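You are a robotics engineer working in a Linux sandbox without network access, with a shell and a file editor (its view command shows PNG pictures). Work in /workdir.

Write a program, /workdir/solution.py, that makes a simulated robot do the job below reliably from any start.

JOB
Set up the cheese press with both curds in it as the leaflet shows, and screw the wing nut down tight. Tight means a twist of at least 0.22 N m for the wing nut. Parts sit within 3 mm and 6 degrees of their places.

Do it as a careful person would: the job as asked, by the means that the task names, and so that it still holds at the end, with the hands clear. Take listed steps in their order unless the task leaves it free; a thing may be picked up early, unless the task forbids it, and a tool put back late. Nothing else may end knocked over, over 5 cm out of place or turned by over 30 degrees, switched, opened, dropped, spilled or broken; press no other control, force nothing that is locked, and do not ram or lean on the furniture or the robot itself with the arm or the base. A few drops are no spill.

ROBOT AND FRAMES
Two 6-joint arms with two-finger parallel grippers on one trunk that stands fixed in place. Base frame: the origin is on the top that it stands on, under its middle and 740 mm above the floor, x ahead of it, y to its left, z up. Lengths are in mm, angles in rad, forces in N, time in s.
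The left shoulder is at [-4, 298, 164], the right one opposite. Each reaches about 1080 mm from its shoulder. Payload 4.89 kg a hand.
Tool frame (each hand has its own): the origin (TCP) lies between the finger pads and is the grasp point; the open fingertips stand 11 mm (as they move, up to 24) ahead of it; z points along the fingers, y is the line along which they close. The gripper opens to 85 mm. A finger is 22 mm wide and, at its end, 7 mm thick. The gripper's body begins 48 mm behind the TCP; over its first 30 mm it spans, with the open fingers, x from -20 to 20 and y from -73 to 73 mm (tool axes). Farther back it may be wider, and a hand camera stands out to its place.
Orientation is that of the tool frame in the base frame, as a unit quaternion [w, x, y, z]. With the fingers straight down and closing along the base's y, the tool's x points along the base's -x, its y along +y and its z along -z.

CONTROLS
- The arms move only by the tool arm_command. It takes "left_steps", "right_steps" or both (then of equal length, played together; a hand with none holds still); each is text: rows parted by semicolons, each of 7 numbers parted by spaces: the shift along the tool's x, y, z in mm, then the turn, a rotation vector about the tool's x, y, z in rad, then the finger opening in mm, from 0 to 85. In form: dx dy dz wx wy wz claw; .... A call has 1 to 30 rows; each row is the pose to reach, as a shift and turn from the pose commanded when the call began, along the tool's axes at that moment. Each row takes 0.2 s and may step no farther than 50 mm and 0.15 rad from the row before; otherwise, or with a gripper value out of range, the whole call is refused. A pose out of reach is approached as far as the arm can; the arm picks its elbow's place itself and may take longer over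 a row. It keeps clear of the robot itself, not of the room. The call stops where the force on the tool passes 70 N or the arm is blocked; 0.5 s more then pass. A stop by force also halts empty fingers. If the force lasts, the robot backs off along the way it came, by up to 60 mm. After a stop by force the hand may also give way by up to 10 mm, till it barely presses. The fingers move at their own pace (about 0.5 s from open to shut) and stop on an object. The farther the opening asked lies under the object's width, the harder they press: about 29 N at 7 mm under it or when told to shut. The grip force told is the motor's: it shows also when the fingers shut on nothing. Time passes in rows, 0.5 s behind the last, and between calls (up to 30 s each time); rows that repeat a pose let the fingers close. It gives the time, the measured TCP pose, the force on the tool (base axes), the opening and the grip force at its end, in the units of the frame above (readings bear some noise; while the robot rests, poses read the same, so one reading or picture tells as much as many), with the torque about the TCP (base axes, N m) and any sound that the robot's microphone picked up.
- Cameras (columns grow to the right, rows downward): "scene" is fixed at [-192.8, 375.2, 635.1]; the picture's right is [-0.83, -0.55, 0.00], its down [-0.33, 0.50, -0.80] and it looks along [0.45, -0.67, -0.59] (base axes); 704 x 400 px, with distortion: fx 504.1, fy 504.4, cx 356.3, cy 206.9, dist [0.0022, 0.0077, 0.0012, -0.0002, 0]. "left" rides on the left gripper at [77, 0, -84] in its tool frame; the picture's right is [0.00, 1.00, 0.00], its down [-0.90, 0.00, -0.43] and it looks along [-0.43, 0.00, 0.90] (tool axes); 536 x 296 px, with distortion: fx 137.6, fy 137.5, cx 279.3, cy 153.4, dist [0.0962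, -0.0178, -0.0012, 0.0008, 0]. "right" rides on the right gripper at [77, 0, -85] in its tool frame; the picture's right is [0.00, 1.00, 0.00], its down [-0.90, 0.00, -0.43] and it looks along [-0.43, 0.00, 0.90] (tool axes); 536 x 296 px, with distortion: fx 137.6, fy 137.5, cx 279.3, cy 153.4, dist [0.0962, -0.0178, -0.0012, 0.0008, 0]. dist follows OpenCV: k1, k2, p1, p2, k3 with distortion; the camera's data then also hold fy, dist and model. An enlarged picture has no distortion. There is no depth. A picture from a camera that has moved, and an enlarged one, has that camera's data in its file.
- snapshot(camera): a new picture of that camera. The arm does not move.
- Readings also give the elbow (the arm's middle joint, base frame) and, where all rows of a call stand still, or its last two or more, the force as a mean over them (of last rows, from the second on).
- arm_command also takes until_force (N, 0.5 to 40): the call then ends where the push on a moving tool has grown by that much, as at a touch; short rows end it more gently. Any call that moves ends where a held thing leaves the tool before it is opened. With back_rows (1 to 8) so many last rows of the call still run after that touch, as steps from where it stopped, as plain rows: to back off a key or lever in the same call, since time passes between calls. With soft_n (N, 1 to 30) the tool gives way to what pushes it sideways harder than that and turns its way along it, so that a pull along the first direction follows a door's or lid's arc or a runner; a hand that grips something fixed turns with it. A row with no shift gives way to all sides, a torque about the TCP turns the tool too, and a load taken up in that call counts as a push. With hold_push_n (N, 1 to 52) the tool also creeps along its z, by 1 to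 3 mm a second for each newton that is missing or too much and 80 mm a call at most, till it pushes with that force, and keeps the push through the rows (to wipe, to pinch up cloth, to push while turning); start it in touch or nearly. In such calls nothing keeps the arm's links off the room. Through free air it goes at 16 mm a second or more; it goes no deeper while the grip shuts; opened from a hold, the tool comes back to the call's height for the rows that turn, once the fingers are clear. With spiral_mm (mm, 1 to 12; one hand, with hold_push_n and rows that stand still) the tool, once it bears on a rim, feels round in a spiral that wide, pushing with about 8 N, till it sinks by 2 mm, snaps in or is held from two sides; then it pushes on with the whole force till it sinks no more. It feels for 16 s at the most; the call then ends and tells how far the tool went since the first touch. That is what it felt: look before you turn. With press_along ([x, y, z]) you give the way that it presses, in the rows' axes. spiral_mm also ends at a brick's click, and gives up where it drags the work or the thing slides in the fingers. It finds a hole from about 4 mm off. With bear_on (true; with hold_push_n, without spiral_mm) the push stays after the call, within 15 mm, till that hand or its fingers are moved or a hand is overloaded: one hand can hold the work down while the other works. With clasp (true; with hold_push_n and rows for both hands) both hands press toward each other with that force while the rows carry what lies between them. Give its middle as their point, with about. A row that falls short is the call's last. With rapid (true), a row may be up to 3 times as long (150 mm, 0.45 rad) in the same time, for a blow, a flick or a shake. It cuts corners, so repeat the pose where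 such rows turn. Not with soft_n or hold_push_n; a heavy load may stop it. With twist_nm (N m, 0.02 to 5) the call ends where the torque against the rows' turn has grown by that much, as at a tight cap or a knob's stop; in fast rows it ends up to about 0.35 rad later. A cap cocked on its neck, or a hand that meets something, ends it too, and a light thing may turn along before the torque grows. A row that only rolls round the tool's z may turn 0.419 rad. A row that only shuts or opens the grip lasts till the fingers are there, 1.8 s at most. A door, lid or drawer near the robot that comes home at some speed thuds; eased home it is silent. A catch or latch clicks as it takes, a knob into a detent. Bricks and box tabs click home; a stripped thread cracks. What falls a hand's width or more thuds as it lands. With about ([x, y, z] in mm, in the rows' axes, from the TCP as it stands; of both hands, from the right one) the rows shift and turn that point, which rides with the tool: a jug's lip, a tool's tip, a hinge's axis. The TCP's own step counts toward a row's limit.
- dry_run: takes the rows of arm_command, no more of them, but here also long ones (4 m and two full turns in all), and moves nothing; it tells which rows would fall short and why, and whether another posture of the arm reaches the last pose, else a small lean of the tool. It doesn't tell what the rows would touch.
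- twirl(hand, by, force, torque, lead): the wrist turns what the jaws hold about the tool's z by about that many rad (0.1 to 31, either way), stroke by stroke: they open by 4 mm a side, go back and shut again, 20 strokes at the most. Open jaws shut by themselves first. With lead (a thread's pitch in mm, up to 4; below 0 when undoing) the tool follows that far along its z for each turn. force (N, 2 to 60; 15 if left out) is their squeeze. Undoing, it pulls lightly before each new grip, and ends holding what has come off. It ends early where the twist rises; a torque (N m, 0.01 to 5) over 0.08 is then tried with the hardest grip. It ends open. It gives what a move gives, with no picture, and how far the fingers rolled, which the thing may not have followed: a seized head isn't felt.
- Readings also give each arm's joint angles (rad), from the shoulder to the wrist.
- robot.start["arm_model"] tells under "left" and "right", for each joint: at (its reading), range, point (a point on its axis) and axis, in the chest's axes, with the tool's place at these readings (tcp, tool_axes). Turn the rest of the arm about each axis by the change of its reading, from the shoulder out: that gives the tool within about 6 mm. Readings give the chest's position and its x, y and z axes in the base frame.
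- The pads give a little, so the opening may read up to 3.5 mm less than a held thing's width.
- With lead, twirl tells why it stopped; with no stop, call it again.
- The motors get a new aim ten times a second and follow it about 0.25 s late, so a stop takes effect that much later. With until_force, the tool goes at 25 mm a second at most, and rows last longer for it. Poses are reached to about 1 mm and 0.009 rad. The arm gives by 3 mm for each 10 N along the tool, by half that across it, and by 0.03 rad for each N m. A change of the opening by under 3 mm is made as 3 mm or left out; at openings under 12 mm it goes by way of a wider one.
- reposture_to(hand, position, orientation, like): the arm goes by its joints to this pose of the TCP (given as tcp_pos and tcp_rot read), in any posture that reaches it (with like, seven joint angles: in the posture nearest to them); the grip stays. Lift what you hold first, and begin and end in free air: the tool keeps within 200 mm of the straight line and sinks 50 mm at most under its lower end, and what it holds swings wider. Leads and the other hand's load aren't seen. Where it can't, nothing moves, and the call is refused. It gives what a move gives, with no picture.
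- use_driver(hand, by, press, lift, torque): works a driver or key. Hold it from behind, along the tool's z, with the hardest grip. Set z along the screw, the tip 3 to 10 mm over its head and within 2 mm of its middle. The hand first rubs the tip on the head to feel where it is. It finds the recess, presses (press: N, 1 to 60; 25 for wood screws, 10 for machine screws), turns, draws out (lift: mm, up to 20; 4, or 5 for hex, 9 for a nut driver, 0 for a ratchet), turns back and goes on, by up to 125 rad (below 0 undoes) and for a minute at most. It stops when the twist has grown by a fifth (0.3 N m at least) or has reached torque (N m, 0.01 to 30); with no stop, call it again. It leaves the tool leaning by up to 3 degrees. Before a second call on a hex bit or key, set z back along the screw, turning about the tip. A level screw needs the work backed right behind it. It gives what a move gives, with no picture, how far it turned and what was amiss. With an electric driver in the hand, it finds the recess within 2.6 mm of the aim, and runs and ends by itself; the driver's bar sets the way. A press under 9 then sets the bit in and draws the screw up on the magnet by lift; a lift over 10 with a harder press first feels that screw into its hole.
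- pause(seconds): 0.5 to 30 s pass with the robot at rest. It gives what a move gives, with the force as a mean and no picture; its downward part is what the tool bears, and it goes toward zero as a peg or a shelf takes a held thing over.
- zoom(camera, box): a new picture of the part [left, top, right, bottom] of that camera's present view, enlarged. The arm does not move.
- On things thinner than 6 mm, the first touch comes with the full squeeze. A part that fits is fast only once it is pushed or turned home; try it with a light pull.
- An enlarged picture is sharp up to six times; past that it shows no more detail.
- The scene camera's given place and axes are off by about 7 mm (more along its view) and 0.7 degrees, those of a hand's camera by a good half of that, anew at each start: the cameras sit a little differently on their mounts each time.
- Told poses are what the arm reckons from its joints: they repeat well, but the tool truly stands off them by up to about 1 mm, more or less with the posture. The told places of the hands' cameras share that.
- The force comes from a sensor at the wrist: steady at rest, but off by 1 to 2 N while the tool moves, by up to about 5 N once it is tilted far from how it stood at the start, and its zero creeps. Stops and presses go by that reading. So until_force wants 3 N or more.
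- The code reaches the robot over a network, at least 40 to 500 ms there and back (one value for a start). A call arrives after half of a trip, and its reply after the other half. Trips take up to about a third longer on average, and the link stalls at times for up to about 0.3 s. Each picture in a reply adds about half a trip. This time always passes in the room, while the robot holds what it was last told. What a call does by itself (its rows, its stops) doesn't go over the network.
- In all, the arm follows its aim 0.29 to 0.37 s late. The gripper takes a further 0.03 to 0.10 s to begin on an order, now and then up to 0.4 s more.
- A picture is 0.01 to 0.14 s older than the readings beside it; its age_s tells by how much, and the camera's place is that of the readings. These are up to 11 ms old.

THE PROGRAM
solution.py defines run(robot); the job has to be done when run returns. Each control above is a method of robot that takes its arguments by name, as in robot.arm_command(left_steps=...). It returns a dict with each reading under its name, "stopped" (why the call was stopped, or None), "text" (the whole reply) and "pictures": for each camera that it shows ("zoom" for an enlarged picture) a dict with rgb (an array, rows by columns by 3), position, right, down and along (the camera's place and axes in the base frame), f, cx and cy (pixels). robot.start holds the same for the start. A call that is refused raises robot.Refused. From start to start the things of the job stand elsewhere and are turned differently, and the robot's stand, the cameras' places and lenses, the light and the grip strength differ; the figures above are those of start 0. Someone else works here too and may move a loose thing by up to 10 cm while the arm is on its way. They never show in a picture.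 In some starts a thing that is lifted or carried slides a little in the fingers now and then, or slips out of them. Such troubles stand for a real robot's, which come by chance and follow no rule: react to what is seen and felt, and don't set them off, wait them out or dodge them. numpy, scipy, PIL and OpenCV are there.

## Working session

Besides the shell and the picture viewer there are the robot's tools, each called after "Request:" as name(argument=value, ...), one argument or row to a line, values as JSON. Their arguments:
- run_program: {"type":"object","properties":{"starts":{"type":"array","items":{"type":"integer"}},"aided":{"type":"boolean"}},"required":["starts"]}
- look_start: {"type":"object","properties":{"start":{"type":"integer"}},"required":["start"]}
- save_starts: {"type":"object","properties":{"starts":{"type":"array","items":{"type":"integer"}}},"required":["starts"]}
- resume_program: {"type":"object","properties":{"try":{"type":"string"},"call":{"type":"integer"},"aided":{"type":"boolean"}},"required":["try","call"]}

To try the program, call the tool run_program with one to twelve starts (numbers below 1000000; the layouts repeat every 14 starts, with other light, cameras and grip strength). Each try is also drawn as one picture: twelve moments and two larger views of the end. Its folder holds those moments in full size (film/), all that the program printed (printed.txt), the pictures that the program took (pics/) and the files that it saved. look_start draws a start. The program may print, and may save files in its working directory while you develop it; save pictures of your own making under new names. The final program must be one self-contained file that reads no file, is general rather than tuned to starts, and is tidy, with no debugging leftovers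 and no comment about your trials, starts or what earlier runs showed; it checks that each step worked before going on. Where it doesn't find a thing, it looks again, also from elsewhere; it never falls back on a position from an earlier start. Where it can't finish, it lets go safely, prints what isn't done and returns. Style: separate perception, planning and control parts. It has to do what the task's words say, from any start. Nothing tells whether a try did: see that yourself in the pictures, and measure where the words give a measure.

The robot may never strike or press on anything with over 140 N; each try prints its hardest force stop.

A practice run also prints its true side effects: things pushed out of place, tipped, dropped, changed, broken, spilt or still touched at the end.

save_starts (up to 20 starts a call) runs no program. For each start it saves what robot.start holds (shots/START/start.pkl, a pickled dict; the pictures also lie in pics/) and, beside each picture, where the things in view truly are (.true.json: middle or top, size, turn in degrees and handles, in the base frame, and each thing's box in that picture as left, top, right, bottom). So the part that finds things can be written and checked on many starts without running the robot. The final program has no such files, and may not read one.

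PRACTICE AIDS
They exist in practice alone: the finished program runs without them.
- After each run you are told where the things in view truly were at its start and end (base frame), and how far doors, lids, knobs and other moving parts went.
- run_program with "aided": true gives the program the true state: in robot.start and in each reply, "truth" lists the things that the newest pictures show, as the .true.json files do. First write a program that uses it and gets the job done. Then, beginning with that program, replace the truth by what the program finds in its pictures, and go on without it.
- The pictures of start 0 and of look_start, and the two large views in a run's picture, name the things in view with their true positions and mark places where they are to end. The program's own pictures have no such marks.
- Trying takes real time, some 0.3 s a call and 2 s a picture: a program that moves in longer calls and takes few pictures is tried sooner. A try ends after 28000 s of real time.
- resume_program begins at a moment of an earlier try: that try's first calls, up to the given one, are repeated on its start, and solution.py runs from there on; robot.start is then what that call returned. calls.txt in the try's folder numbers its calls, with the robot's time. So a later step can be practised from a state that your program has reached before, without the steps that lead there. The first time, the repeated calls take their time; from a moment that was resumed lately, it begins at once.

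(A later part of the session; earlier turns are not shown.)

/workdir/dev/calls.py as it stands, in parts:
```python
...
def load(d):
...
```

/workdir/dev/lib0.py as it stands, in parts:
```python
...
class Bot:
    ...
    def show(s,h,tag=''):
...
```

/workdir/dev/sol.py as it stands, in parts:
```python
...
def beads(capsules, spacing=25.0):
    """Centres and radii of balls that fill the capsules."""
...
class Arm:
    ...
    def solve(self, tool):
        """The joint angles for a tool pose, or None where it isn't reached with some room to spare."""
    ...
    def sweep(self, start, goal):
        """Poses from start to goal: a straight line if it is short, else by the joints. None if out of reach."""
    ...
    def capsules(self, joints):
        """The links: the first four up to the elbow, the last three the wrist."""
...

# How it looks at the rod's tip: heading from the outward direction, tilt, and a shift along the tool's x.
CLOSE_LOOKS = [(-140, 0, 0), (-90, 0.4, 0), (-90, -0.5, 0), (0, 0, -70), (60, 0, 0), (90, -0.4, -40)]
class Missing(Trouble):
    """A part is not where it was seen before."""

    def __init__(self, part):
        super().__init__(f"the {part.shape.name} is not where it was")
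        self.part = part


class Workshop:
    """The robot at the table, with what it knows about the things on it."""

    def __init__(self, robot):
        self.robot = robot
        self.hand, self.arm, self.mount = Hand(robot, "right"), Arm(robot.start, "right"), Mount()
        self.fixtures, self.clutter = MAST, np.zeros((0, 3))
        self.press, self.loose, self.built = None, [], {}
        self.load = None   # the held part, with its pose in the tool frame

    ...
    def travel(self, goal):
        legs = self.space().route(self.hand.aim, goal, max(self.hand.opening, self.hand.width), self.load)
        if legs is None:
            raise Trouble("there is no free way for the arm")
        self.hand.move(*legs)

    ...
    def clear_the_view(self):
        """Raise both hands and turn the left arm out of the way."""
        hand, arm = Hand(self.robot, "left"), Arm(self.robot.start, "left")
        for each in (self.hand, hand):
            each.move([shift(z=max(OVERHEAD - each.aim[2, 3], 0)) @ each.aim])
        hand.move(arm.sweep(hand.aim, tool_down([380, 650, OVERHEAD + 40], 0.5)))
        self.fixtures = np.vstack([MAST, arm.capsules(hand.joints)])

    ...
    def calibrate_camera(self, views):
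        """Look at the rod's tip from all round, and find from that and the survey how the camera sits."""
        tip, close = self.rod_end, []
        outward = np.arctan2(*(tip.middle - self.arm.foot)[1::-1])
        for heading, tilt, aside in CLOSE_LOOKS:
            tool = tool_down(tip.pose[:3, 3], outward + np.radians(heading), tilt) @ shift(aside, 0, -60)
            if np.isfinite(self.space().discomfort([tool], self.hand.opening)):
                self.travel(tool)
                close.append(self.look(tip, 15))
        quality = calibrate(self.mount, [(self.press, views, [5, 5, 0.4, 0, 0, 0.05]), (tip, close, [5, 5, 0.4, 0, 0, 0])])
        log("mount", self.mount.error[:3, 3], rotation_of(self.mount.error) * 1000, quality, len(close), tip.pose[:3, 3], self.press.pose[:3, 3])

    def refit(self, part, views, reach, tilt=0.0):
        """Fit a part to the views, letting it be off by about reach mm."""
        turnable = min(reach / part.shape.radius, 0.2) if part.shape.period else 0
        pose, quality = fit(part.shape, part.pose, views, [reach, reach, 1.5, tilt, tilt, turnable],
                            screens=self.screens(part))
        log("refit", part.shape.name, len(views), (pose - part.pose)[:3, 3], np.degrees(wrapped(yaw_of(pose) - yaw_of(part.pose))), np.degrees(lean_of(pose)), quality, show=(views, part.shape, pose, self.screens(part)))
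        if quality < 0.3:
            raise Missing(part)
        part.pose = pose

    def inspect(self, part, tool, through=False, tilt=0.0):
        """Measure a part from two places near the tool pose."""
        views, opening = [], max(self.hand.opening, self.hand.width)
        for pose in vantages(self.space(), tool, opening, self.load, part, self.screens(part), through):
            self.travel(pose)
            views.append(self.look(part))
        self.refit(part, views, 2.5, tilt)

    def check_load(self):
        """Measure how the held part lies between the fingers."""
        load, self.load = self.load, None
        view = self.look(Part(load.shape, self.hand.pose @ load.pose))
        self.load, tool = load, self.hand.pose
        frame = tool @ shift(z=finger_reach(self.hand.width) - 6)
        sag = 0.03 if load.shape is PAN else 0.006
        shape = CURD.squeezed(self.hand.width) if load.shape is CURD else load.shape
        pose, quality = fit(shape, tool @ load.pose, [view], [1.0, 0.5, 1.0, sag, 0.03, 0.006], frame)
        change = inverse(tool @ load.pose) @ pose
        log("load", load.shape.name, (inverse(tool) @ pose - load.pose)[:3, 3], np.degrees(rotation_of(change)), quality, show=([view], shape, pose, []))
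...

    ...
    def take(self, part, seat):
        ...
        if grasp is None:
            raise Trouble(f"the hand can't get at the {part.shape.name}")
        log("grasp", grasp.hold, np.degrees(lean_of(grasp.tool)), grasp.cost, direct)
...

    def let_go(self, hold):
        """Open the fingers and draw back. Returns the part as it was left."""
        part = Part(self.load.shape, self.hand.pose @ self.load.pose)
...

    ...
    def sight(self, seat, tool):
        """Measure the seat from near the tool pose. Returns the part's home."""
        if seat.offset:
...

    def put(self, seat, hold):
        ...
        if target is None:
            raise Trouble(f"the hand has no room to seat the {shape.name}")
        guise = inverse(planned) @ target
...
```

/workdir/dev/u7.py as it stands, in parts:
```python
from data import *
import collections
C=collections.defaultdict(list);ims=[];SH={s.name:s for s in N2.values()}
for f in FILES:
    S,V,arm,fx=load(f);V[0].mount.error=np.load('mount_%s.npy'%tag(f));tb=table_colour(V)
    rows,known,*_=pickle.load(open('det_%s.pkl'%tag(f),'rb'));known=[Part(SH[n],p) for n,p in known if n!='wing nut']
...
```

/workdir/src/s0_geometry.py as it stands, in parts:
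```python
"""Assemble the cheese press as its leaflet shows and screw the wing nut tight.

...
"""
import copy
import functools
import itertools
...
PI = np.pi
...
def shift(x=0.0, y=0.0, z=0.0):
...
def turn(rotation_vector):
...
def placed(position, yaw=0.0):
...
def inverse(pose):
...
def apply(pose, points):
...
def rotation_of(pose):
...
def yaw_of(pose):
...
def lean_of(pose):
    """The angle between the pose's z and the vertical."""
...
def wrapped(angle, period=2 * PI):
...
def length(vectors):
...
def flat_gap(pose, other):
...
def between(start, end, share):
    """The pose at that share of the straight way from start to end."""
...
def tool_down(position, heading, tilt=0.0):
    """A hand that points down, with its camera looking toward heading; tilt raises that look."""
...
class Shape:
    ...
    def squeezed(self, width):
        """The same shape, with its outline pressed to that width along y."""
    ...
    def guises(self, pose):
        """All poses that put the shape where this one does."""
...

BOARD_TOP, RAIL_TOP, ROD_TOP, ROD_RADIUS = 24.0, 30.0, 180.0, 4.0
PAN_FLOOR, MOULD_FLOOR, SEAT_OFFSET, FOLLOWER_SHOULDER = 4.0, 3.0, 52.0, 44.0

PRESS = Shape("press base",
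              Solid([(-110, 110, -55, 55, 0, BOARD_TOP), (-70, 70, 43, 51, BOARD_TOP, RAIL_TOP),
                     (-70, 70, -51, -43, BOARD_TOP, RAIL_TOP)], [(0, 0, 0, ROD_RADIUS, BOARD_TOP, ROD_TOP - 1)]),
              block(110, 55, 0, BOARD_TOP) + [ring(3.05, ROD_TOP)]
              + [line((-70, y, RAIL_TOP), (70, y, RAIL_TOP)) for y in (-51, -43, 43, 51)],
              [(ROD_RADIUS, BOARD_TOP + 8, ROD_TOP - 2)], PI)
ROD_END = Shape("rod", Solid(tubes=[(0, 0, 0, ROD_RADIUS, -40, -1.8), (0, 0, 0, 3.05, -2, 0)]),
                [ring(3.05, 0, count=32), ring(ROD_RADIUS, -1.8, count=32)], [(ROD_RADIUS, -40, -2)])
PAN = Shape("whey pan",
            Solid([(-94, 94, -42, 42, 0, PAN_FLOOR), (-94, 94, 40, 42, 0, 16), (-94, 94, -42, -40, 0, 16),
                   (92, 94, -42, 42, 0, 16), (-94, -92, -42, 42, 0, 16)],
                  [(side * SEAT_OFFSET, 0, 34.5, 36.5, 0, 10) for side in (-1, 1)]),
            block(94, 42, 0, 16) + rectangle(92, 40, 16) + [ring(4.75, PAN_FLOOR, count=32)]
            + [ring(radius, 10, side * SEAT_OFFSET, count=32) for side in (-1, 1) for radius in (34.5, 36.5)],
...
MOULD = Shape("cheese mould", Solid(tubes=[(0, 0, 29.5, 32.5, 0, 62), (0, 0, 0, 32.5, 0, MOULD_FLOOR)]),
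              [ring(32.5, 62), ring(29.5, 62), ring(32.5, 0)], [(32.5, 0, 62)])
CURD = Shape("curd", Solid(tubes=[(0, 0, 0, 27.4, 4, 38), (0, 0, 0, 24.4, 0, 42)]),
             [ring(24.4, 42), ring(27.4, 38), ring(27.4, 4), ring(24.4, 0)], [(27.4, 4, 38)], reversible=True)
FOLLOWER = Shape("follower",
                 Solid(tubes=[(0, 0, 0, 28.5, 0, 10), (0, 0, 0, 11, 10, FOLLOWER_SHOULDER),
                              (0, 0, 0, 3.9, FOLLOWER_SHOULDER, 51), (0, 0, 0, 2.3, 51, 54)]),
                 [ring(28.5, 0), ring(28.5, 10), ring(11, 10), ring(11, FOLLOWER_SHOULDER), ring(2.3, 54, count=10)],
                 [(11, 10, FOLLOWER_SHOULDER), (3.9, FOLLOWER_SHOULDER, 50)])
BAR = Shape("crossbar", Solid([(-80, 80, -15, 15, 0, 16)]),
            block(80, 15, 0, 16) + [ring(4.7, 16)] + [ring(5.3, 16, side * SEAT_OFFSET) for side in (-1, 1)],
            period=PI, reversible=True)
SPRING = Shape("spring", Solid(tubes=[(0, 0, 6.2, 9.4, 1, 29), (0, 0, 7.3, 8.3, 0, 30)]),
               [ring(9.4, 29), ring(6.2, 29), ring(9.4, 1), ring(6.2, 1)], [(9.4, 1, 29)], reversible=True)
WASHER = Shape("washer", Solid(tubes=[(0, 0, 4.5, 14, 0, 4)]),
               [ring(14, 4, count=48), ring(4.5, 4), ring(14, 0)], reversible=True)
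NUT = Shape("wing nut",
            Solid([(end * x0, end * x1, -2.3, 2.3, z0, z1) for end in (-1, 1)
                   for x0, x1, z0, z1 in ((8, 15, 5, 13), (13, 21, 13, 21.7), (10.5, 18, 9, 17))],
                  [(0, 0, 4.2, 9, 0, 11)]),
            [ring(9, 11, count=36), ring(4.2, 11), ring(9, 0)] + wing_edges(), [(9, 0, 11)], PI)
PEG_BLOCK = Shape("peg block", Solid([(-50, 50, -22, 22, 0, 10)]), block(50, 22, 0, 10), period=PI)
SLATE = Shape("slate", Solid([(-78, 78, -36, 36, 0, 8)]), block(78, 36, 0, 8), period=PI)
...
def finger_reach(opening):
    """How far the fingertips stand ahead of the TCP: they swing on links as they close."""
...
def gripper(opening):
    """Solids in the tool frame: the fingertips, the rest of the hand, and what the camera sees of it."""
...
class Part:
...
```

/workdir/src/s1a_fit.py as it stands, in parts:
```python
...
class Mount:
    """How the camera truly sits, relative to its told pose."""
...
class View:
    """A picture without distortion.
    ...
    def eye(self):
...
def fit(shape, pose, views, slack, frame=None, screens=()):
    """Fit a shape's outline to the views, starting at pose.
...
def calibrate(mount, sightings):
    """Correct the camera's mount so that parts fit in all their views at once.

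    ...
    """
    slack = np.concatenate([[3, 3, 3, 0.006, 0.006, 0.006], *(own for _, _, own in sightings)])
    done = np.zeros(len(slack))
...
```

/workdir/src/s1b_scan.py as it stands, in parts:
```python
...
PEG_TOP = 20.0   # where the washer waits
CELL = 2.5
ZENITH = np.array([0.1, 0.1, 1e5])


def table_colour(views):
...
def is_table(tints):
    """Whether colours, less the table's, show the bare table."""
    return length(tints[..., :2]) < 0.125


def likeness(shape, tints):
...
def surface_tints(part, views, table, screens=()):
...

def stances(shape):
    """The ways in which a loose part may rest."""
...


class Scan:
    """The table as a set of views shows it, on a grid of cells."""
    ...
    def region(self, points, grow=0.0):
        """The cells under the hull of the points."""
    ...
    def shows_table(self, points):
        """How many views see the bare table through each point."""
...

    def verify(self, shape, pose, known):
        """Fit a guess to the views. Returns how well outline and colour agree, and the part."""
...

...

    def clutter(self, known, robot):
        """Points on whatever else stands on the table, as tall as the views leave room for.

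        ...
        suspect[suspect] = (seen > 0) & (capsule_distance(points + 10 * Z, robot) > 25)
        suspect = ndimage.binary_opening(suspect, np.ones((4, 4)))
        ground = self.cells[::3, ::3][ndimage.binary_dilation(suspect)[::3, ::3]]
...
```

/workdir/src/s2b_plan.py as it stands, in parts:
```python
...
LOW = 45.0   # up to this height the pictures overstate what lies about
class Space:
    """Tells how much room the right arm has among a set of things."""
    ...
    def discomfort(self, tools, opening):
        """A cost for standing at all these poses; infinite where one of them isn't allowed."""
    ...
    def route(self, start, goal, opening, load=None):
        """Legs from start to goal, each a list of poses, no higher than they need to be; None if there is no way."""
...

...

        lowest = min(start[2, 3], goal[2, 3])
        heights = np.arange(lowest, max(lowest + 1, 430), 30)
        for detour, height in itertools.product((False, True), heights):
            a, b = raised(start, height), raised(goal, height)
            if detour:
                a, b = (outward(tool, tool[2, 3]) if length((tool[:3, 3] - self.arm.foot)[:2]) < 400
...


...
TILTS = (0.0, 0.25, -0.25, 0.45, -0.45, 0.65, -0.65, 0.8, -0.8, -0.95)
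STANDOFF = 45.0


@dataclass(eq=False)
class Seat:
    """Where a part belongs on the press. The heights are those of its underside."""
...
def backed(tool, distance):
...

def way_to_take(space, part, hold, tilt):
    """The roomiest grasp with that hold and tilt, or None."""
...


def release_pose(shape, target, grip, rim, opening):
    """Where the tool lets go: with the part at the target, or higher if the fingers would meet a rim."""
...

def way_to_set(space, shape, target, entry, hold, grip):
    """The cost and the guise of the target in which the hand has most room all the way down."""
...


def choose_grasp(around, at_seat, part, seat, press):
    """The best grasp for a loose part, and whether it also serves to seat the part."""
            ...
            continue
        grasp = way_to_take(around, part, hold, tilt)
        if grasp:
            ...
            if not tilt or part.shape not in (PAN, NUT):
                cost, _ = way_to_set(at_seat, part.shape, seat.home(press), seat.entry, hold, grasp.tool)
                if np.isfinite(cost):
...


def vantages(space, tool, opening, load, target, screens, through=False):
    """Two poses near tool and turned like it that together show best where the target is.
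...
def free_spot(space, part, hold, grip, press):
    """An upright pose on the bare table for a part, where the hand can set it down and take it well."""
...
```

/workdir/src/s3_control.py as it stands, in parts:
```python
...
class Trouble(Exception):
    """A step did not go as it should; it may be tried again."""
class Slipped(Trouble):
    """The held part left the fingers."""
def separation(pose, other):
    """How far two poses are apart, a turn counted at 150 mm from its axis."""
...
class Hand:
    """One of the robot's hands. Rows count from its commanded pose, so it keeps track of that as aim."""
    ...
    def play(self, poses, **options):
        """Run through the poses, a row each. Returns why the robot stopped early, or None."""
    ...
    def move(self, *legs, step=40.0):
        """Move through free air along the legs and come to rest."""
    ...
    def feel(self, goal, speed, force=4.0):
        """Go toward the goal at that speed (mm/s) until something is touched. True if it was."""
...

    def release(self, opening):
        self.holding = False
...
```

View /workdir/dev/a.png

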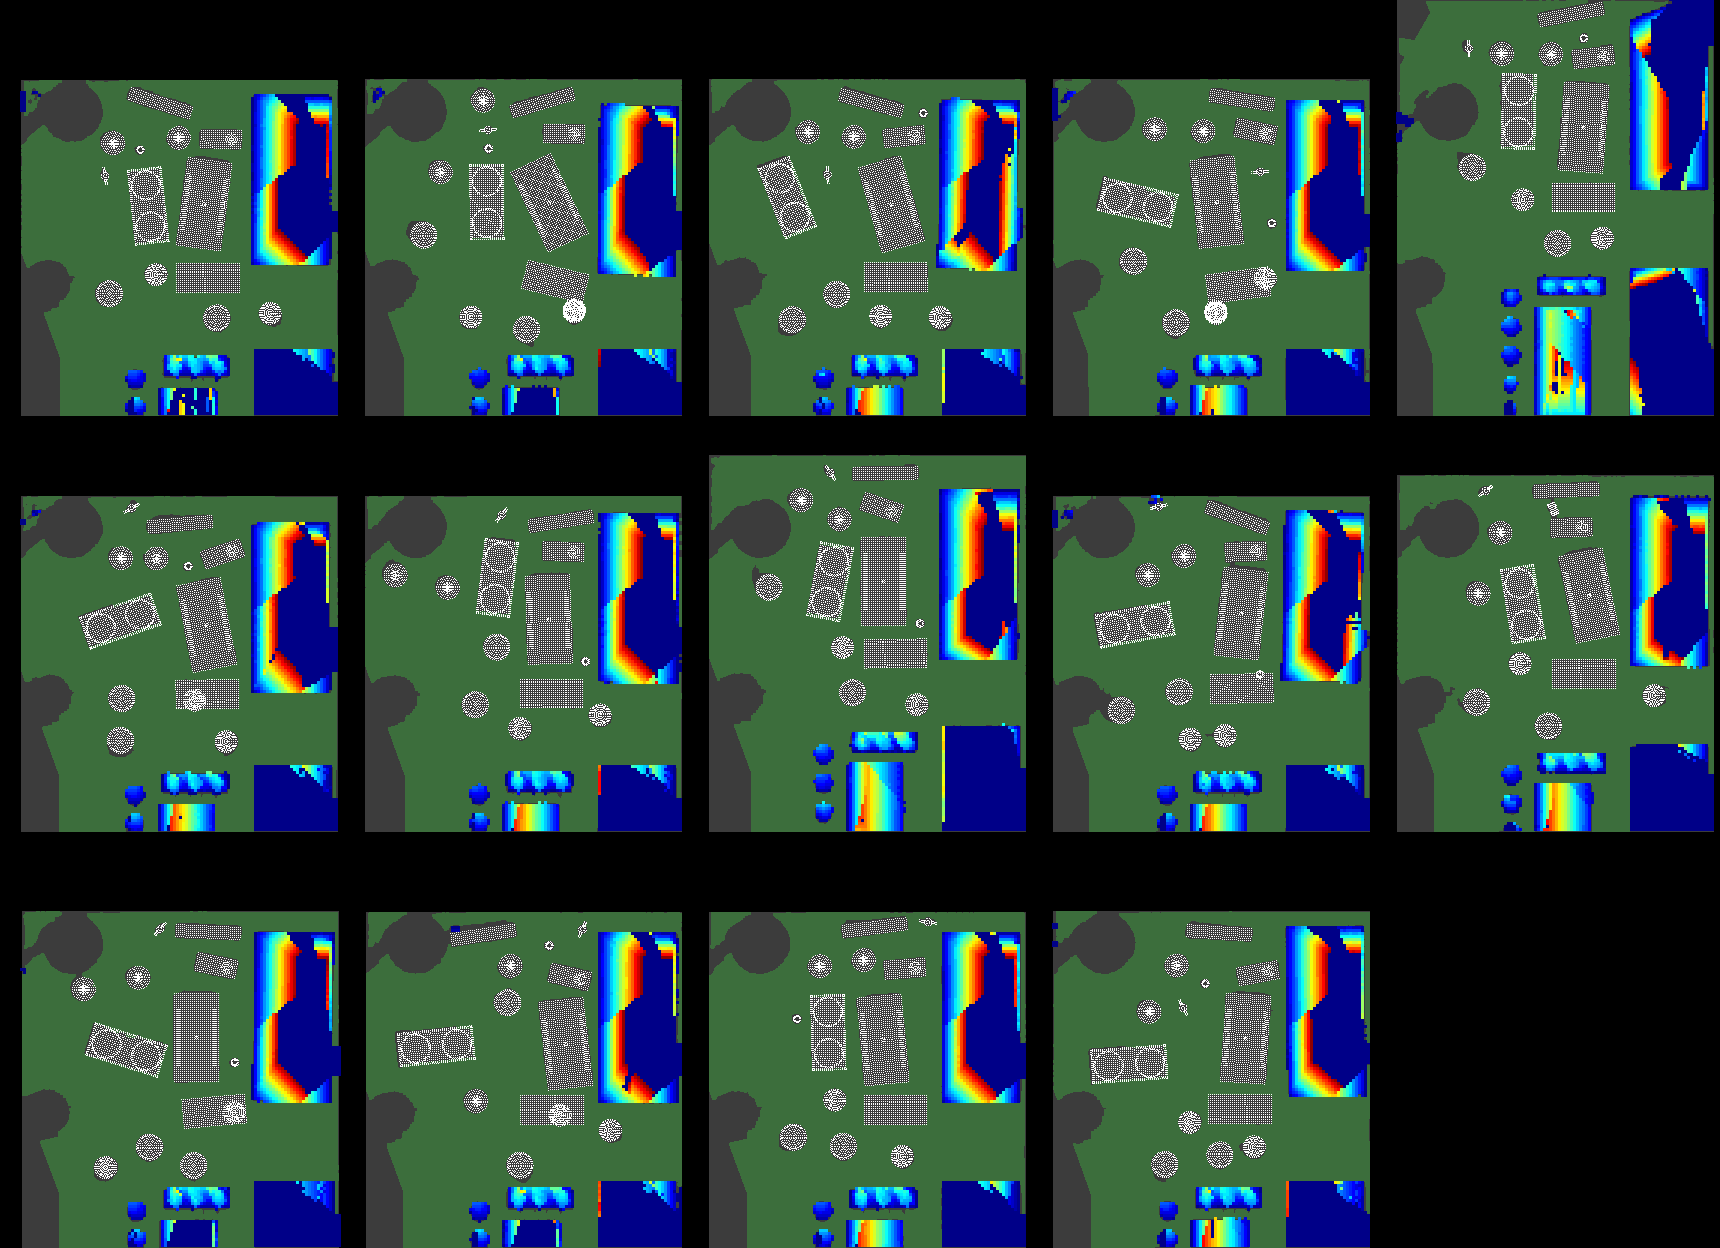

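```bash
cd /workdir; python3 - <<'EOF'
p='src/s1b_scan.py';s=open(p).read()
s=s.replace('''    return length(tints[..., :2]) < 0.125
''','''    return length(tints[..., :2]) < 0.125 - 0.04 * tints[..., 2].clip(-1.5, 0)
''')
a=s.index('    def verify(');b=s.index('    def clutter(')
s=s[:a]+'''    def calibrate(self):
        """Correct the camera's mount roughly, from the parts that are found even without that."""
        parts = [Part(shape, pose) for shape, count in ((PRESS, 1), (PAN, 1), (MOULD, 2))
                 for _, pose in self.guesses(shape, np.eye(4), self.top, count)]
        calibrate(self.views[0].mount, [(part, self.views, on_table(part.shape)) for part in parts])

    def verify(self, shape, pose, screens, askew=False):
        """Fit a guess to the views. Returns how well outline and colour agree, and the part."""
        screens = [(solid, place) for solid, place in screens if flat_gap(place, pose) < 170]
        spin = min(3 / shape.radius, 0.2) if shape.period or lean_of(pose) > 0.5 else 0
        rise = 0.5 if shape in (PRESS, SLATE, PEG_BLOCK) else 4
        fitted, quality = fit(shape, pose, self.views, [2.5, 2.5, rise, 0, 0, spin], screens=screens)
        if askew or shape is CURD:
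            tilt = min(4 / shape.radius, 0.12)
            leaning, better = fit(shape, fitted, self.views, [2.5, 2.5, 3, tilt, tilt, 3 * spin], screens=screens)
            if better > quality + 0.04:
                fitted, quality = leaning, better
        part = Part(shape, fitted)
        tints = surface_tints(part, self.views, self.table, screens)
        if not len(tints) or part.cloud[:, 2].min() < -6:
            return 0.0, part
        return quality * np.sqrt(np.median(likeness(shape, tints))), part

    def find_press(self, before=None, riders=()):
        """The press's pose, or None. riders are the parts that were on it when it stood at the pose before."""
        poses = [pose for _, pose in self.guesses(PRESS, np.eye(4), self.top, 3)]
        if before is not None:
            poses = [before, *(placed(pose[:3, 3], yaw_of(before) + wrapped(yaw_of(pose) - yaw_of(before), PI))
                               for pose in poses)]
        fits = [self.verify(PRESS, pose, [(part.shape.solid, pose @ inverse(before) @ part.pose) for part in riders])
                for pose in poses]
        log("find", "press", fits)
        merit, press = max(fits, key=lambda entry: entry[0])
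        return press.pose if merit > FOUND else None

    def find(self, shape, count, known, hints=()):
        """Up to count parts of that shape, apart from the known ones. hints are further poses to try."""
        allowed, screens = self.top.copy(), [part.screen for part in known]
        for part in known:
            if part.shape not in (SLATE, PEG_BLOCK):
                allowed &= ~self.region(part.cloud, 5)
        guesses = [guess for stance in stances(shape) for guess in self.guesses(shape, stance, allowed, count + 2)]
        least = 0.6 * max(score for score, _ in guesses)
        fits = [self.verify(shape, pose, screens) for score, pose in guesses if score > least]
        fits += [self.verify(shape, pose, screens, askew=True) for pose in hints]
        log("find", shape.name, fits)
        found = []
        for merit, part in sorted(fits, key=lambda entry: -entry[0]):
            if merit > FOUND and all(length(part.middle - other.middle) > 1.6 * shape.radius for other in found):
                found.append(part)
        return found[:count]

'''+s[b:]
s=s.replace('''CELL = 2.5
''','''CELL = 2.5
FOUND = 0.32   # the least agreement with the pictures at which a part counts as seen
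''')
s=s.replace('''def stances(shape):''','''def on_table(shape):
    """The slack of a part that stands on the table."""
    return [5, 5, 0.4, 0, 0, 0.05 if shape.period else 0]


def stances(shape):''')
a=s.index('        suspect = ndimage.binary_opening(suspect')
s=s[:a]+'''        suspect = ndimage.binary_dilation(ndimage.binary_opening(suspect, np.ones((4, 4))))[::3, ::3]
        columns = self.cells[::3, ::3][suspect][:, None] + np.arange(4, 290, 8.0)[:, None] * Z
        filled = np.logical_and.accumulate(self.shows_table(columns) == 0, axis=1)
        heights = np.zeros(suspect.shape, int)
        heights[suspect] = filled.sum(axis=1)
        buried = ndimage.minimum_filter(heights, 3)[suspect] - 1
        return columns[filled & (np.arange(filled.shape[1]) >= buried[:, None])]
'''
open(p,'w').write(s)

p='src/s1a_fit.py';s=open(p).read()
s=s.replace("[[3, 3, 3, 0.006, 0.006, 0.006], *(own","[[4, 4, 4, 0.007, 0.007, 0.007], *(own")
open(p,'w').write(s)

p='src/s2b_plan.py';s=open(p).read()
s=s.replace('''        lowest = min(start[2, 3], goal[2, 3])
''','''        lowest = min(start[2, 3], goal[2, 3])
        if flat_gap(start, goal) > 130:   # things may have been moved since they were seen
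            hang = max((tool[2, 3] - apply(tool, load.cloud)[:, 2].min() for tool in (start, goal) if load), default=0)
            lowest = max(lowest, MOULD.height + 12 + hang if load else ROD_TOP + 50)
''')
s=s.replace('''def choose_grasp(''','''def screwed(pose, axis, angle):
    """The pose after a clockwise turn by that angle down the thread, which stands at axis."""
    return shift(z=-PITCH * angle / (2 * PI)) @ axis @ turn(-Z * angle) @ inverse(axis) @ pose


def way_to_screw(space, home, grip):
    """The nut's pose from which the hand has most room for a half turn, or None."""
    best = np.inf, None
    for yaw in np.arange(0, 2 * PI, PI / 12):
        pose = home @ turn(Z * yaw)
        tools = [screwed(pose @ grip, home, angle) for angle in np.linspace(0, PI, 7)]
        cost = space.discomfort(tools, WING_ROOM)
        if cost < best[0] and abs(np.diff([space.arm.solve(tool)[5] for tool in tools])).max() < 1:
            best = cost, pose
    return best[1]


def is_home(shape, pose, home):
    """Whether a measured pose is the home pose, with a margin for the measure's error."""
    error = min((inverse(home) @ guise for guise in shape.guises(pose)), key=lambda e: length(rotation_of(e)))
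    middle = Z * shape.height / 2
    x, y, z = apply(error, middle) - middle
    return np.hypot(x, y) < 2.7 and -4.5 < z < 2.2 and lean_of(error) < 0.085 and (
        not shape.period or abs(yaw_of(error)) < 0.06)


def choose_grasp(''')
s=s.replace('''STANDOFF = 45.0
''','''STANDOFF = 45.0
WING_ROOM = 60.0   # the opening at which the fingers pass round the nut's wings
''')
s=s.replace("def choose_grasp(around, at_seat, part, seat, press):","def choose_grasp(space, part, seat, press):").replace("way_to_take(around, part, hold, tilt)","way_to_take(space, part, hold, tilt)").replace("way_to_set(at_seat,","way_to_set(space,")
open(p,'w').write(s)

p='src/s0_geometry.py';s=open(p).read()
s=s.replace("BOARD_TOP, RAIL_TOP, ROD_TOP, ROD_RADIUS = 24.0, 30.0, 180.0, 4.0","BOARD_TOP, RAIL_TOP, ROD_TOP, ROD_RADIUS, PITCH = 24.0, 30.0, 180.0, 4.0, 1.25")
open(p,'w').write(s)
EOF
cat > src/s4_job.py <<'EOF'


# ======================================================================================
# THE JOB
# ======================================================================================

PAN_TOP = BOARD_TOP + PAN_FLOOR
CURD_TOP = PAN_TOP + MOULD_FLOOR + CURD.height
BAR_TOP = CURD_TOP + FOLLOWER_SHOULDER + BAR.height
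SIDES = (SEAT_OFFSET, -SEAT_OFFSET)
LEAFLET = [
    Seat(PAN, 0, BOARD_TOP, ROD_TOP),
    *(Seat(MOULD, side, PAN_TOP, BOARD_TOP + 10) for side in SIDES),
    *(Seat(CURD, side, PAN_TOP + MOULD_FLOOR, PAN_TOP + MOULD.height) for side in SIDES),
    *(Seat(FOLLOWER, side, CURD_TOP, PAN_TOP + MOULD.height) for side in SIDES),
    Seat(BAR, 0, BAR_TOP - BAR.height, ROD_TOP),
    Seat(SPRING, 0, BAR_TOP, ROD_TOP),
    Seat(WASHER, 0, BAR_TOP + SPRING.height, ROD_TOP),
    Seat(NUT, 0, BAR_TOP + SPRING.height + WASHER.height, ROD_TOP),
]
TIGHT, AIMED_TWIST = 0.22, 0.30   # N m: what the job asks, and what is applied to be sure of it
ATTEMPTS = 6                      # for each step

OVERHEAD = 380.0   # the hand clears all that stands on the table at this height
# Where the hand looks from: distance and bearing from the arm's foot, and its heading.
SURVEY = [(330, -60, -150), (330, -25, -120), (480, -15, -90), (580, -10, -30), (640, 0, -80), (660, 18, -20),
          (720, 42, 0), (620, 50, 0), (560, 68, 0), (480, 48, -30), (330, 70, -20), (330, 40, -50),
          (330, 10, -80), (480, 15, -30)]
SECOND_SURVEY = [(420, 0, 40), (420, 35, 100), (600, 30, 90), (640, 65, 40), (520, 80, 60), (360, 60, 30),
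                 (330, 20, -20), (330, -15, -60), (420, -35, -50), (330, -80, -110)]
# How it looks at the rod's tip: heading from the outward direction, tilt, and a shift along the tool's x.
CLOSE_LOOKS = [(-140, 0, 0), (-90, 0.4, 0), (-90, -0.5, 0), (0, 0, -70), (60, 0, 0), (90, -0.4, -40)]


class Missing(Trouble):
    """A part is not where it was seen before."""

    def __init__(self, part):
        super().__init__(f"the {part.shape.name} is not where it was")


class Workshop:
    """The robot at the table, with what it knows about the things on it."""

    def __init__(self, robot):
        self.robot = robot
        self.hand, self.arm, self.mount = Hand(robot, "right"), Arm(robot.start, "right"), Mount()
        self.fixtures, self.clutter = MAST, np.zeros((0, 3))
        self.press, self.props, self.loose, self.built = None, [], [], {}
        self.load, self.hold = None, None   # the held part, with its pose in the tool frame, and how it is held
        self.overview, self.table = [], None   # the last survey's views, and the table's colour

    # ---- getting about and looking ----

    @property
    def parts(self):
        return [self.press, *self.built.values(), *self.props, *self.loose] if self.press else []

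    @property
    def opening(self):
        return max(self.hand.opening, self.hand.width)

    @property
    def rod_end(self):
        return Part(ROD_END, self.press.pose @ shift(z=ROD_TOP))

    def space(self, *without):
        low = self.clutter[:, 2] < LOW
        clouds = [part.cloud for part in self.parts if part not in without]
        return Space(self.arm, self.fixtures, np.vstack([self.clutter[~low], *clouds]), self.clutter[low])

    def screens(self, target):
        return [part.screen for part in self.parts if part is not target and flat_gap(part.pose, target.pose) < 200
                and not (target.shape is ROD_END and part is self.press)]

    def travel(self, goal):
        legs = self.space().route(self.hand.aim, goal, self.opening, self.load)
        if legs is None:
            raise Trouble("there is no free way for the arm")
        self.hand.move(*legs)

    def look(self, part=None, margin=8.0):
        """A view of the part, or of all that lies ahead of the fingers."""
        points = None
        if part:
            low, high = part.shape.solid.bounds
            points = apply(part.pose, list(itertools.product(*zip(low - margin, high + margin))))
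        picture = self.hand.picture(points)
        screens = [(gripper(round(self.hand.width))[2], self.hand.pose)]
        centres, radii = beads(np.vstack([self.fixtures, self.arm.capsules(self.hand.joints)[:5]]))
        if self.load:
            screens.append((self.load.shape.solid, self.hand.pose @ self.load.pose))
        if self.load and not part:
            cloud = apply(self.hand.pose, self.load.cloud[::5])
            centres, radii = np.vstack([centres, cloud]), np.r_[radii, np.full(len(cloud), 8.0)]
        return View(picture, self.mount, screens, (centres, radii))

    def clear_the_view(self):
        """Raise both hands and turn the left arm out of the way."""
        hand, arm = Hand(self.robot, "left"), Arm(self.robot.start, "left")
        for each in (self.hand, hand):
            each.move([shift(z=max(OVERHEAD - each.aim[2, 3], 0)) @ each.aim])
        hand.move(arm.sweep(hand.aim, tool_down([380, 650, OVERHEAD + 40], 0.5)))
        self.fixtures = np.vstack([MAST, arm.capsules(hand.joints)])

    def survey(self, stations):
        views = []
        for distance, bearing, heading in stations:
            position = apply(placed(self.arm.foot * [1, 1, 0], np.radians(bearing)), [distance, 0, OVERHEAD])
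            station = tool_down(position, np.radians(heading))
            if self.hand.aim[2, 3] < OVERHEAD - 5:
                self.travel(station)
            else:
                self.hand.move(self.arm.sweep(self.hand.aim, station))
            views.append(self.look())
        return views

    def take_stock(self):
        """Find the press and all parts that are still to go on it, from more places if one is missing."""
        self.overview = []
        for stations in (SURVEY, SECOND_SURVEY):
            self.overview += self.survey(stations)
            if self.table is None:
                self.table = table_colour(self.overview)
                Scan(self.overview, self.table).calibrate()
            missing = self.sort_out(Scan(self.overview, self.table))
            if not missing:
                return
        raise Trouble(f"the {missing[0].name} was not found")

    def sort_out(self, scan):
        """Take over what the scan shows. Returns the shapes that it doesn't show."""
        pose = scan.find_press(self.press and self.press.pose, self.built.values())
        if pose is None:
            return [PRESS]
        self.press = self.press or Part(PRESS, pose)
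        self.move_press(pose @ inverse(self.press.pose))
        self.props, self.loose, missing = [], [], []
        for shape in (SLATE, PEG_BLOCK):
            self.props += scan.find(shape, 1, self.parts)
        seats = [seat for seat in LEAFLET if seat not in self.built][bool(self.load):]
        for shape, count in collections.Counter(seat.shape for seat in seats).items():
            next_up = shape is seats[0].shape and not self.load
            found = scan.find(shape, count, self.parts, [seats[0].home(pose)] if next_up else [])
            self.loose += found
            missing += [shape] * (count - len(found))
        self.clutter = scan.clutter(self.parts, np.vstack([self.fixtures, self.arm.capsules(self.hand.joints)[:1]]))
        log("stock", [(p.shape.name, p.middle.round().tolist(), round(np.degrees(lean_of(p.pose)))) for p in self.parts], missing)
        return missing

    def calibrate_camera(self):
        """Look at the rod's tip from all round, and find from that and the survey how the camera sits."""
        tip, close = self.rod_end, []
        outward = np.arctan2(*(tip.middle - self.arm.foot)[1::-1])
        for heading, tilt, aside in CLOSE_LOOKS:
            tool = tool_down(tip.pose[:3, 3], outward + np.radians(heading), tilt) @ shift(aside, 0, -60)
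            if np.isfinite(self.space().discomfort([tool], self.opening)):
                self.travel(tool)
                close.append(self.look(tip, 15))
                self.refit(self.rod_end, close[-1:], 2.5)
        large = [part for part in self.parts if part.shape in (PRESS, PAN, MOULD) and abs(part.pose[2, 3]) < 3]
        sightings = [(part, self.overview, on_table(part.shape)) for part in large]
        quality = calibrate(self.mount, [*sightings, (tip, close, on_table(ROD_END))])
        log("mount", self.mount.error[:3, 3], rotation_of(self.mount.error) * 1000, quality, len(close), tip.pose[:3, 3], self.press.pose[:3, 3])

    def refit(self, part, views, reach, tilt=0.0):
        """Fit a part to the views, letting it be off by about reach mm."""
        lying = abs(part.pose[2, 2]) < 0.9
        spin = min(reach / part.shape.radius, 0.2) if part.shape.period or lying else 0
        pose, quality = fit(part.shape, part.pose, views, [reach, reach, 1.5, tilt, tilt, spin],
                            screens=self.screens(part))
        log("refit", part.shape.name, len(views), (pose - part.pose)[:3, 3], np.degrees(wrapped(yaw_of(pose) - yaw_of(part.pose))), np.degrees(lean_of(pose)), quality, show=(views, part.shape, pose, self.screens(part)))
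        if quality < FOUND:
            raise Missing(part)
        part.pose = pose

    def inspect(self, part, tool, through=False, tilt=0.0):
        """Measure a part from two places near the tool pose."""
        views = []
        for pose in vantages(self.space(), tool, self.opening, self.load, part, self.screens(part), through):
            self.travel(pose)
            views.append(self.look(part))
        self.refit(part, views, 2.5, tilt)

    def check_load(self):
        """Measure how the held part lies between the fingers."""
        load, self.load = self.load, None
        view, tool = self.look(Part(load.shape, self.hand.pose @ load.pose), 10), self.hand.pose
        frame = tool @ shift(z=finger_reach(self.hand.width) - 6)
        sag = 0.03 if load.shape is PAN else 0.006
        shape = CURD.squeezed(self.hand.width) if load.shape is CURD else load.shape
        pose, quality = fit(shape, tool @ load.pose, [view], [1.0, 0.5, 1.0, sag, 0.03, 0.006], frame)
        slid, better = fit(shape, tool @ load.pose, [view], [3.5, 0.5, 3.5, sag, 0.12, 0.006], frame)
        log("load", load.shape.name, (inverse(tool) @ pose - load.pose)[:3, 3], np.degrees(rotation_of(inverse(tool @ load.pose) @ pose)), quality, better, show=([view], shape, pose, []))
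        if better > quality + 0.05:
            pose, quality = slid, better
            log("slid", (inverse(tool) @ pose - load.pose)[:3, 3], np.degrees(rotation_of(inverse(tool @ load.pose) @ pose)), show=([view], shape, pose, []))
        if quality < 0.25 and self.hand.is_empty():
            raise Slipped(f"the {shape.name} slipped out of the fingers")
        self.load = Part(load.shape, inverse(tool) @ pose if quality >= 0.25 else load.pose)

    # ---- taking and setting down ----

    def take(self, part, seat):
        """Pick a loose part up. Returns whether it can be seated as it is held."""
        grasp, direct = choose_grasp(self.space(part), part, seat, self.press.pose)
        if grasp is None:
            raise Trouble(f"the hand can't get at the {part.shape.name}")
        log("grasp", part.shape.name, grasp.hold, np.degrees(PI - lean_of(grasp.tool)), grasp.cost, direct)
        part.pose = grasp.part
        self.hand.opening = grasp.hold.opening
        leaning = abs(part.pose[2, 2]) < 0.9995
        self.inspect(part, backed(part.pose @ grasp.tool, STANDOFF), True, 0.05 * leaning)
        tool = part.pose @ grasp.tool
        self.hand.move([backed(tool, STANDOFF - 10)], step=15.0)
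        blocked = self.hand.feel(tool, 20) and separation(self.hand.pose, tool) > 2.5
        if blocked or not (self.hand.cradle if part.shape is CURD else self.hand.grip)(grasp.hold.width):
            log("no grip", blocked, (self.hand.pose - tool)[:3, 3], self.hand.width, self.hand.squeeze)
            self.hand.release(grasp.hold.opening)
            self.hand.move([backed(tool, STANDOFF)])
            raise Missing(part)
        self.load, self.hold = Part(part.shape, inverse(self.hand.pose) @ part.pose), grasp.hold
        self.loose.remove(part)
        self.hand.move([shift(z=16) @ tool], step=8.0)
        self.check_load()
        return direct

    def let_go(self):
        """Open the fingers and draw back."""
        self.load = None
        self.hand.release(min(self.hold.opening, self.hold.width + 12))
        self.hand.move([shift(z=30) @ self.hand.aim], step=10.0)

    def set_aside(self):
        """Stand the held part on the table. Returns it."""
        shape, grip = self.load.shape, inverse(self.load.pose)
        spot = free_spot(self.space(), Part(shape, self.hand.pose @ self.load.pose), self.hold, grip, self.press.pose)
        if spot is None:
            raise Trouble(f"there is no room to set the {shape.name} down")
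        log("aside", spot[:3, 3])
        self.travel(shift(z=12) @ spot @ grip)
        self.check_load()
        grip = inverse(self.load.pose)
        self.hand.move([shift(z=8) @ spot @ grip], step=15.0)
        self.hand.feel(shift(z=-3) @ spot @ grip, 6, 3)
        self.let_go()
        self.loose.append(Part(shape, spot))
        return self.loose[-1]

    # ---- seating ----

    def move_press(self, change):
        for part in (self.press, *self.built.values()):
            part.pose = change @ part.pose

    def sight(self, seat, tool):
        """Measure the seat from near the tool pose. Returns the part's home."""
        if seat.offset:
            shape = PAN if seat.shape is MOULD else MOULD
            guide = next(part for s, part in self.built.items() if s.shape is shape and s.offset in (0, seat.offset))
            self.inspect(guide, tool)
            home = guide.pose @ shift(seat.offset if shape is PAN else 0, 0, PAN_FLOOR if shape is PAN else 0)
            rise = 0 if shape is PAN else seat.level - PAN_TOP
            return placed(home[:3, 3] + Z * rise, yaw_of(self.press.pose))
        tip = self.rod_end
        self.inspect(tip, tool)
        self.move_press(shift(*(tip.pose - self.rod_end.pose)[:2, 3]))
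        if seat.shape in (PAN, BAR):
            before = self.press.pose
            self.refit(self.press, [self.look(self.press)], 1.0)
            turned, self.press.pose = yaw_of(inverse(before) @ self.press.pose), before
            self.move_press(before @ turn(Z * turned) @ inverse(before))
        return seat.home(self.press.pose)

    def line_up(self, seat):
        """Bring the held part to just above its seat. Returns the pose in which it is to go home."""
        shape, rise, grip = seat.shape, seat.entry - seat.level, inverse(self.load.pose)
        planned = seat.home(self.press.pose)
        if shape is NUT:
            target = way_to_screw(self.space(), planned, grip)
        else:
            _, target = way_to_set(self.space(), shape, planned, seat.entry, self.hold, grip)
        if target is None:
            self.set_aside()
            raise Trouble(f"the hand has no room to seat the {shape.name}")
        target = self.sight(seat, shift(z=rise + 14) @ target @ grip) @ inverse(planned) @ target
        self.travel(shift(z=rise + 12) @ target @ grip)
        self.check_load()
        self.hand.move([shift(z=rise + 4) @ target @ inverse(self.load.pose)], step=15.0)
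        return target

    def lower(self, seat, target):
        """Feel the held part into its seat. True if it got there."""
        shape, rise, grip = seat.shape, seat.entry - seat.level, inverse(self.load.pose)
        if shape is NUT:
            start = shift(z=rise - 6) @ target @ grip   # the thread takes the nut this far below the rod's tip
            for force in (3, 6, 6):
                if (self.hand.pose - start)[2, 3] > 1.5:
                    self.hand.feel(shift(z=-3) @ start, 4, force)
                    log("nut on", (self.hand.pose @ self.load.pose - target)[:3, 3], self.hand.force)
            return (self.hand.pose - start)[2, 3] < 1.5
        home = release_pose(shape, target, grip, seat.entry + target[2, 3] - seat.level, self.hold.width)
        touched = self.hand.feel(shift(z=rise - 7) @ target @ grip, 5)
        if not touched and rise > 25:
            touched = self.hand.feel(shift(z=12) @ home, 25)
        if not touched:
            touched = self.hand.feel(shift(z=0 if shape in (CURD, FOLLOWER) else -3) @ home, 5, 3)
        log("lowered", touched, (self.hand.pose - home)[:3, 3], self.hand.force)
        return (self.hand.pose - home)[2, 3] < 3.5

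    def put(self, seat):
        """Bring the held part home, measuring anew each time that it catches on something."""
        for _ in range(3):
            target = self.line_up(seat)
            above = self.hand.aim
            if self.lower(seat, target):
                return target
            self.hand.move([shift(z=10) @ above], step=8.0)
            self.check_load()
        self.set_aside()
        raise Trouble(f"the {seat.shape.name} did not go home")

    def screw(self, axis):
        """Turn the held nut down by half turns until it is tight. Returns the twist that it took."""
        hand, twist, idle = self.hand, 0.0, self.hand.torque[2]
        self.load = None
        for stroke in range(20):
            start, angle = hand.aim, 0.0
            if twist < 0.08:
                hand.play([screwed(start, axis, a) for a in np.linspace(0, PI, 25)[[*range(1, 25), 24]]], twist_nm=0.1)
                angle = length(rotation_of(inverse(start) @ hand.aim))
            twist = hand.torque[2] - idle
            log("stroke", stroke, np.degrees(angle), twist, hand.pose[2, 3], hand.force, hand.width)
            while angle < PI - 0.02 and twist < AIMED_TWIST:
                angle = min(angle + np.interp(twist, (0.1, 0.2), (0.2, 0.06)), PI)
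                hand.play([screwed(start, axis, angle)] * 2)
                twist = hand.torque[2] - idle
                log("step", np.degrees(angle), twist, hand.force, hand.width, truth=("press base", "wing nut"))
            hand.release(WING_ROOM)
            if twist >= AIMED_TWIST:
                break
            hand.move([between(hand.aim, shift(z=-PITCH / 2) @ screwed(start, axis, PI / 2), 0.999),
                       shift(z=-PITCH / 2) @ start])
            idle = hand.torque[2]
            if not hand.grip(self.hold.width):
                log("regrip failed", hand.width, hand.squeeze)
                raise Trouble("the wing nut could not be gripped again")
        hand.move([shift(z=40) @ hand.aim], step=10.0)
        return twist

    def confirm(self, seat, part, home):
        """Look at a part from two sides; it counts as built in only if it is home."""
        self.loose.append(part)
        tool = shift(z=max(part.middle[2] + 45 - self.hand.aim[2, 3], 0)) @ self.hand.aim
        self.inspect(part, tool, tilt=min(1.5 / part.shape.radius, 0.04))
        if part.shape is NUT:
            home = placed(home[:3, 3], yaw_of(part.pose))
        if not is_home(part.shape, part.pose, home):
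            raise Trouble(f"the {part.shape.name} is not home")
        self.loose.remove(part)
        self.built[seat] = Part(part.shape, placed([*part.pose[:2, 3], home[2, 3]], yaw_of(part.pose)))

    def fit_part(self, seat):
        """One step of the leaflet."""
        if not self.load:
            home = seat.home(self.press.pose)
            part = min((p for p in self.loose if p.shape is seat.shape), key=lambda p: flat_gap(p.pose, home))
            if not self.take(part, seat):
                self.take(self.set_aside(), seat)
        home = self.put(seat)
        if seat.shape is NUT:
            twist = self.screw(home)
            log("twist", twist)
            yaw = yaw_of(self.hand.pose)
            self.confirm(seat, Part(NUT, placed(home[:3, 3], yaw + 0.3)), home)
        else:
            self.let_go()
            self.confirm(seat, Part(seat.shape, home), home)

    def recover(self):
        """Get clear, see what the hand holds, and look over the table again."""
        if not self.hand.holding:
            self.load = None
        self.hand.move([shift(z=25) @ self.hand.aim], step=8.0)
        self.take_stock()

    def persist(self, step, *arguments):
        """Do a step; when it goes wrong, look at how things stand now and try again."""
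        for attempt in range(ATTEMPTS):
            try:
                if attempt or not self.press:
                    self.recover()
                return step(*arguments)
            except Trouble as trouble:
                print(f"Trouble: {trouble}.")
                log("trouble", show_all=True)
        raise Trouble("too many attempts went wrong")

    def stand_down(self):
        """Put down what is held and raise the hand."""
        with contextlib.suppress(Trouble):
            if self.load and self.hand.holding:
                self.set_aside()
        with contextlib.suppress(Trouble):
            self.hand.move([shift(z=max(ROD_TOP + 130 - self.hand.aim[2, 3], 0)) @ self.hand.aim], step=20.0)


def run(robot):
    workshop = Workshop(robot)
    try:
        workshop.clear_the_view()
        workshop.persist(workshop.calibrate_camera)
        for seat in LEAFLET:
            workshop.persist(workshop.fit_part, seat)
            log("built", seat.shape.name, checkpoint=workshop)
        print("The press is set up and the wing nut is tight.")
    except (Trouble, robot.Refused) as trouble:
        left = ", ".join(seat.shape.name for seat in LEAFLET if seat not in workshop.built)
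        print(f"Stopped: {trouble}. Not done: {left}.")
    workshop.stand_down()
EOF
python3 - <<'EOF'
p='/workdir/src/s0_geometry.py';s=open(p).read()
s=s.replace("import copy\n","import collections\nimport contextlib\nimport copy\n");open(p,'w').write(s)
p='/workdir/src/s3_control.py';s=open(p).read()
s=s.replace('''    def release(self, opening):''','''    def is_empty(self):
        """Whether the fingers can close further than the held thing would let them."""
        if self.squeeze < 4 and self.width < self.opening + 0.7:
            self.holding = False
        return not self.holding

    def release(self, opening):''')
open(p,'w').write(s)
EOF
cd dev; python3 calls.py 016_start9 100 135 | cut -c1-220
```

```text
Traceback (most recent call last):
  File "/workdir/dev/calls.py", line 8, in <module>
    C=load(sys.argv[1]);a,b=int(sys.argv[2]),int(sys.argv[3])
  File "/workdir/dev/calls.py", line 3, in load
    f=open(d+'/calls.pkl','rb');out=[]
FileNotFoundError: [Errno 2] No such file or directory: '016_start9/calls.pkl'
```

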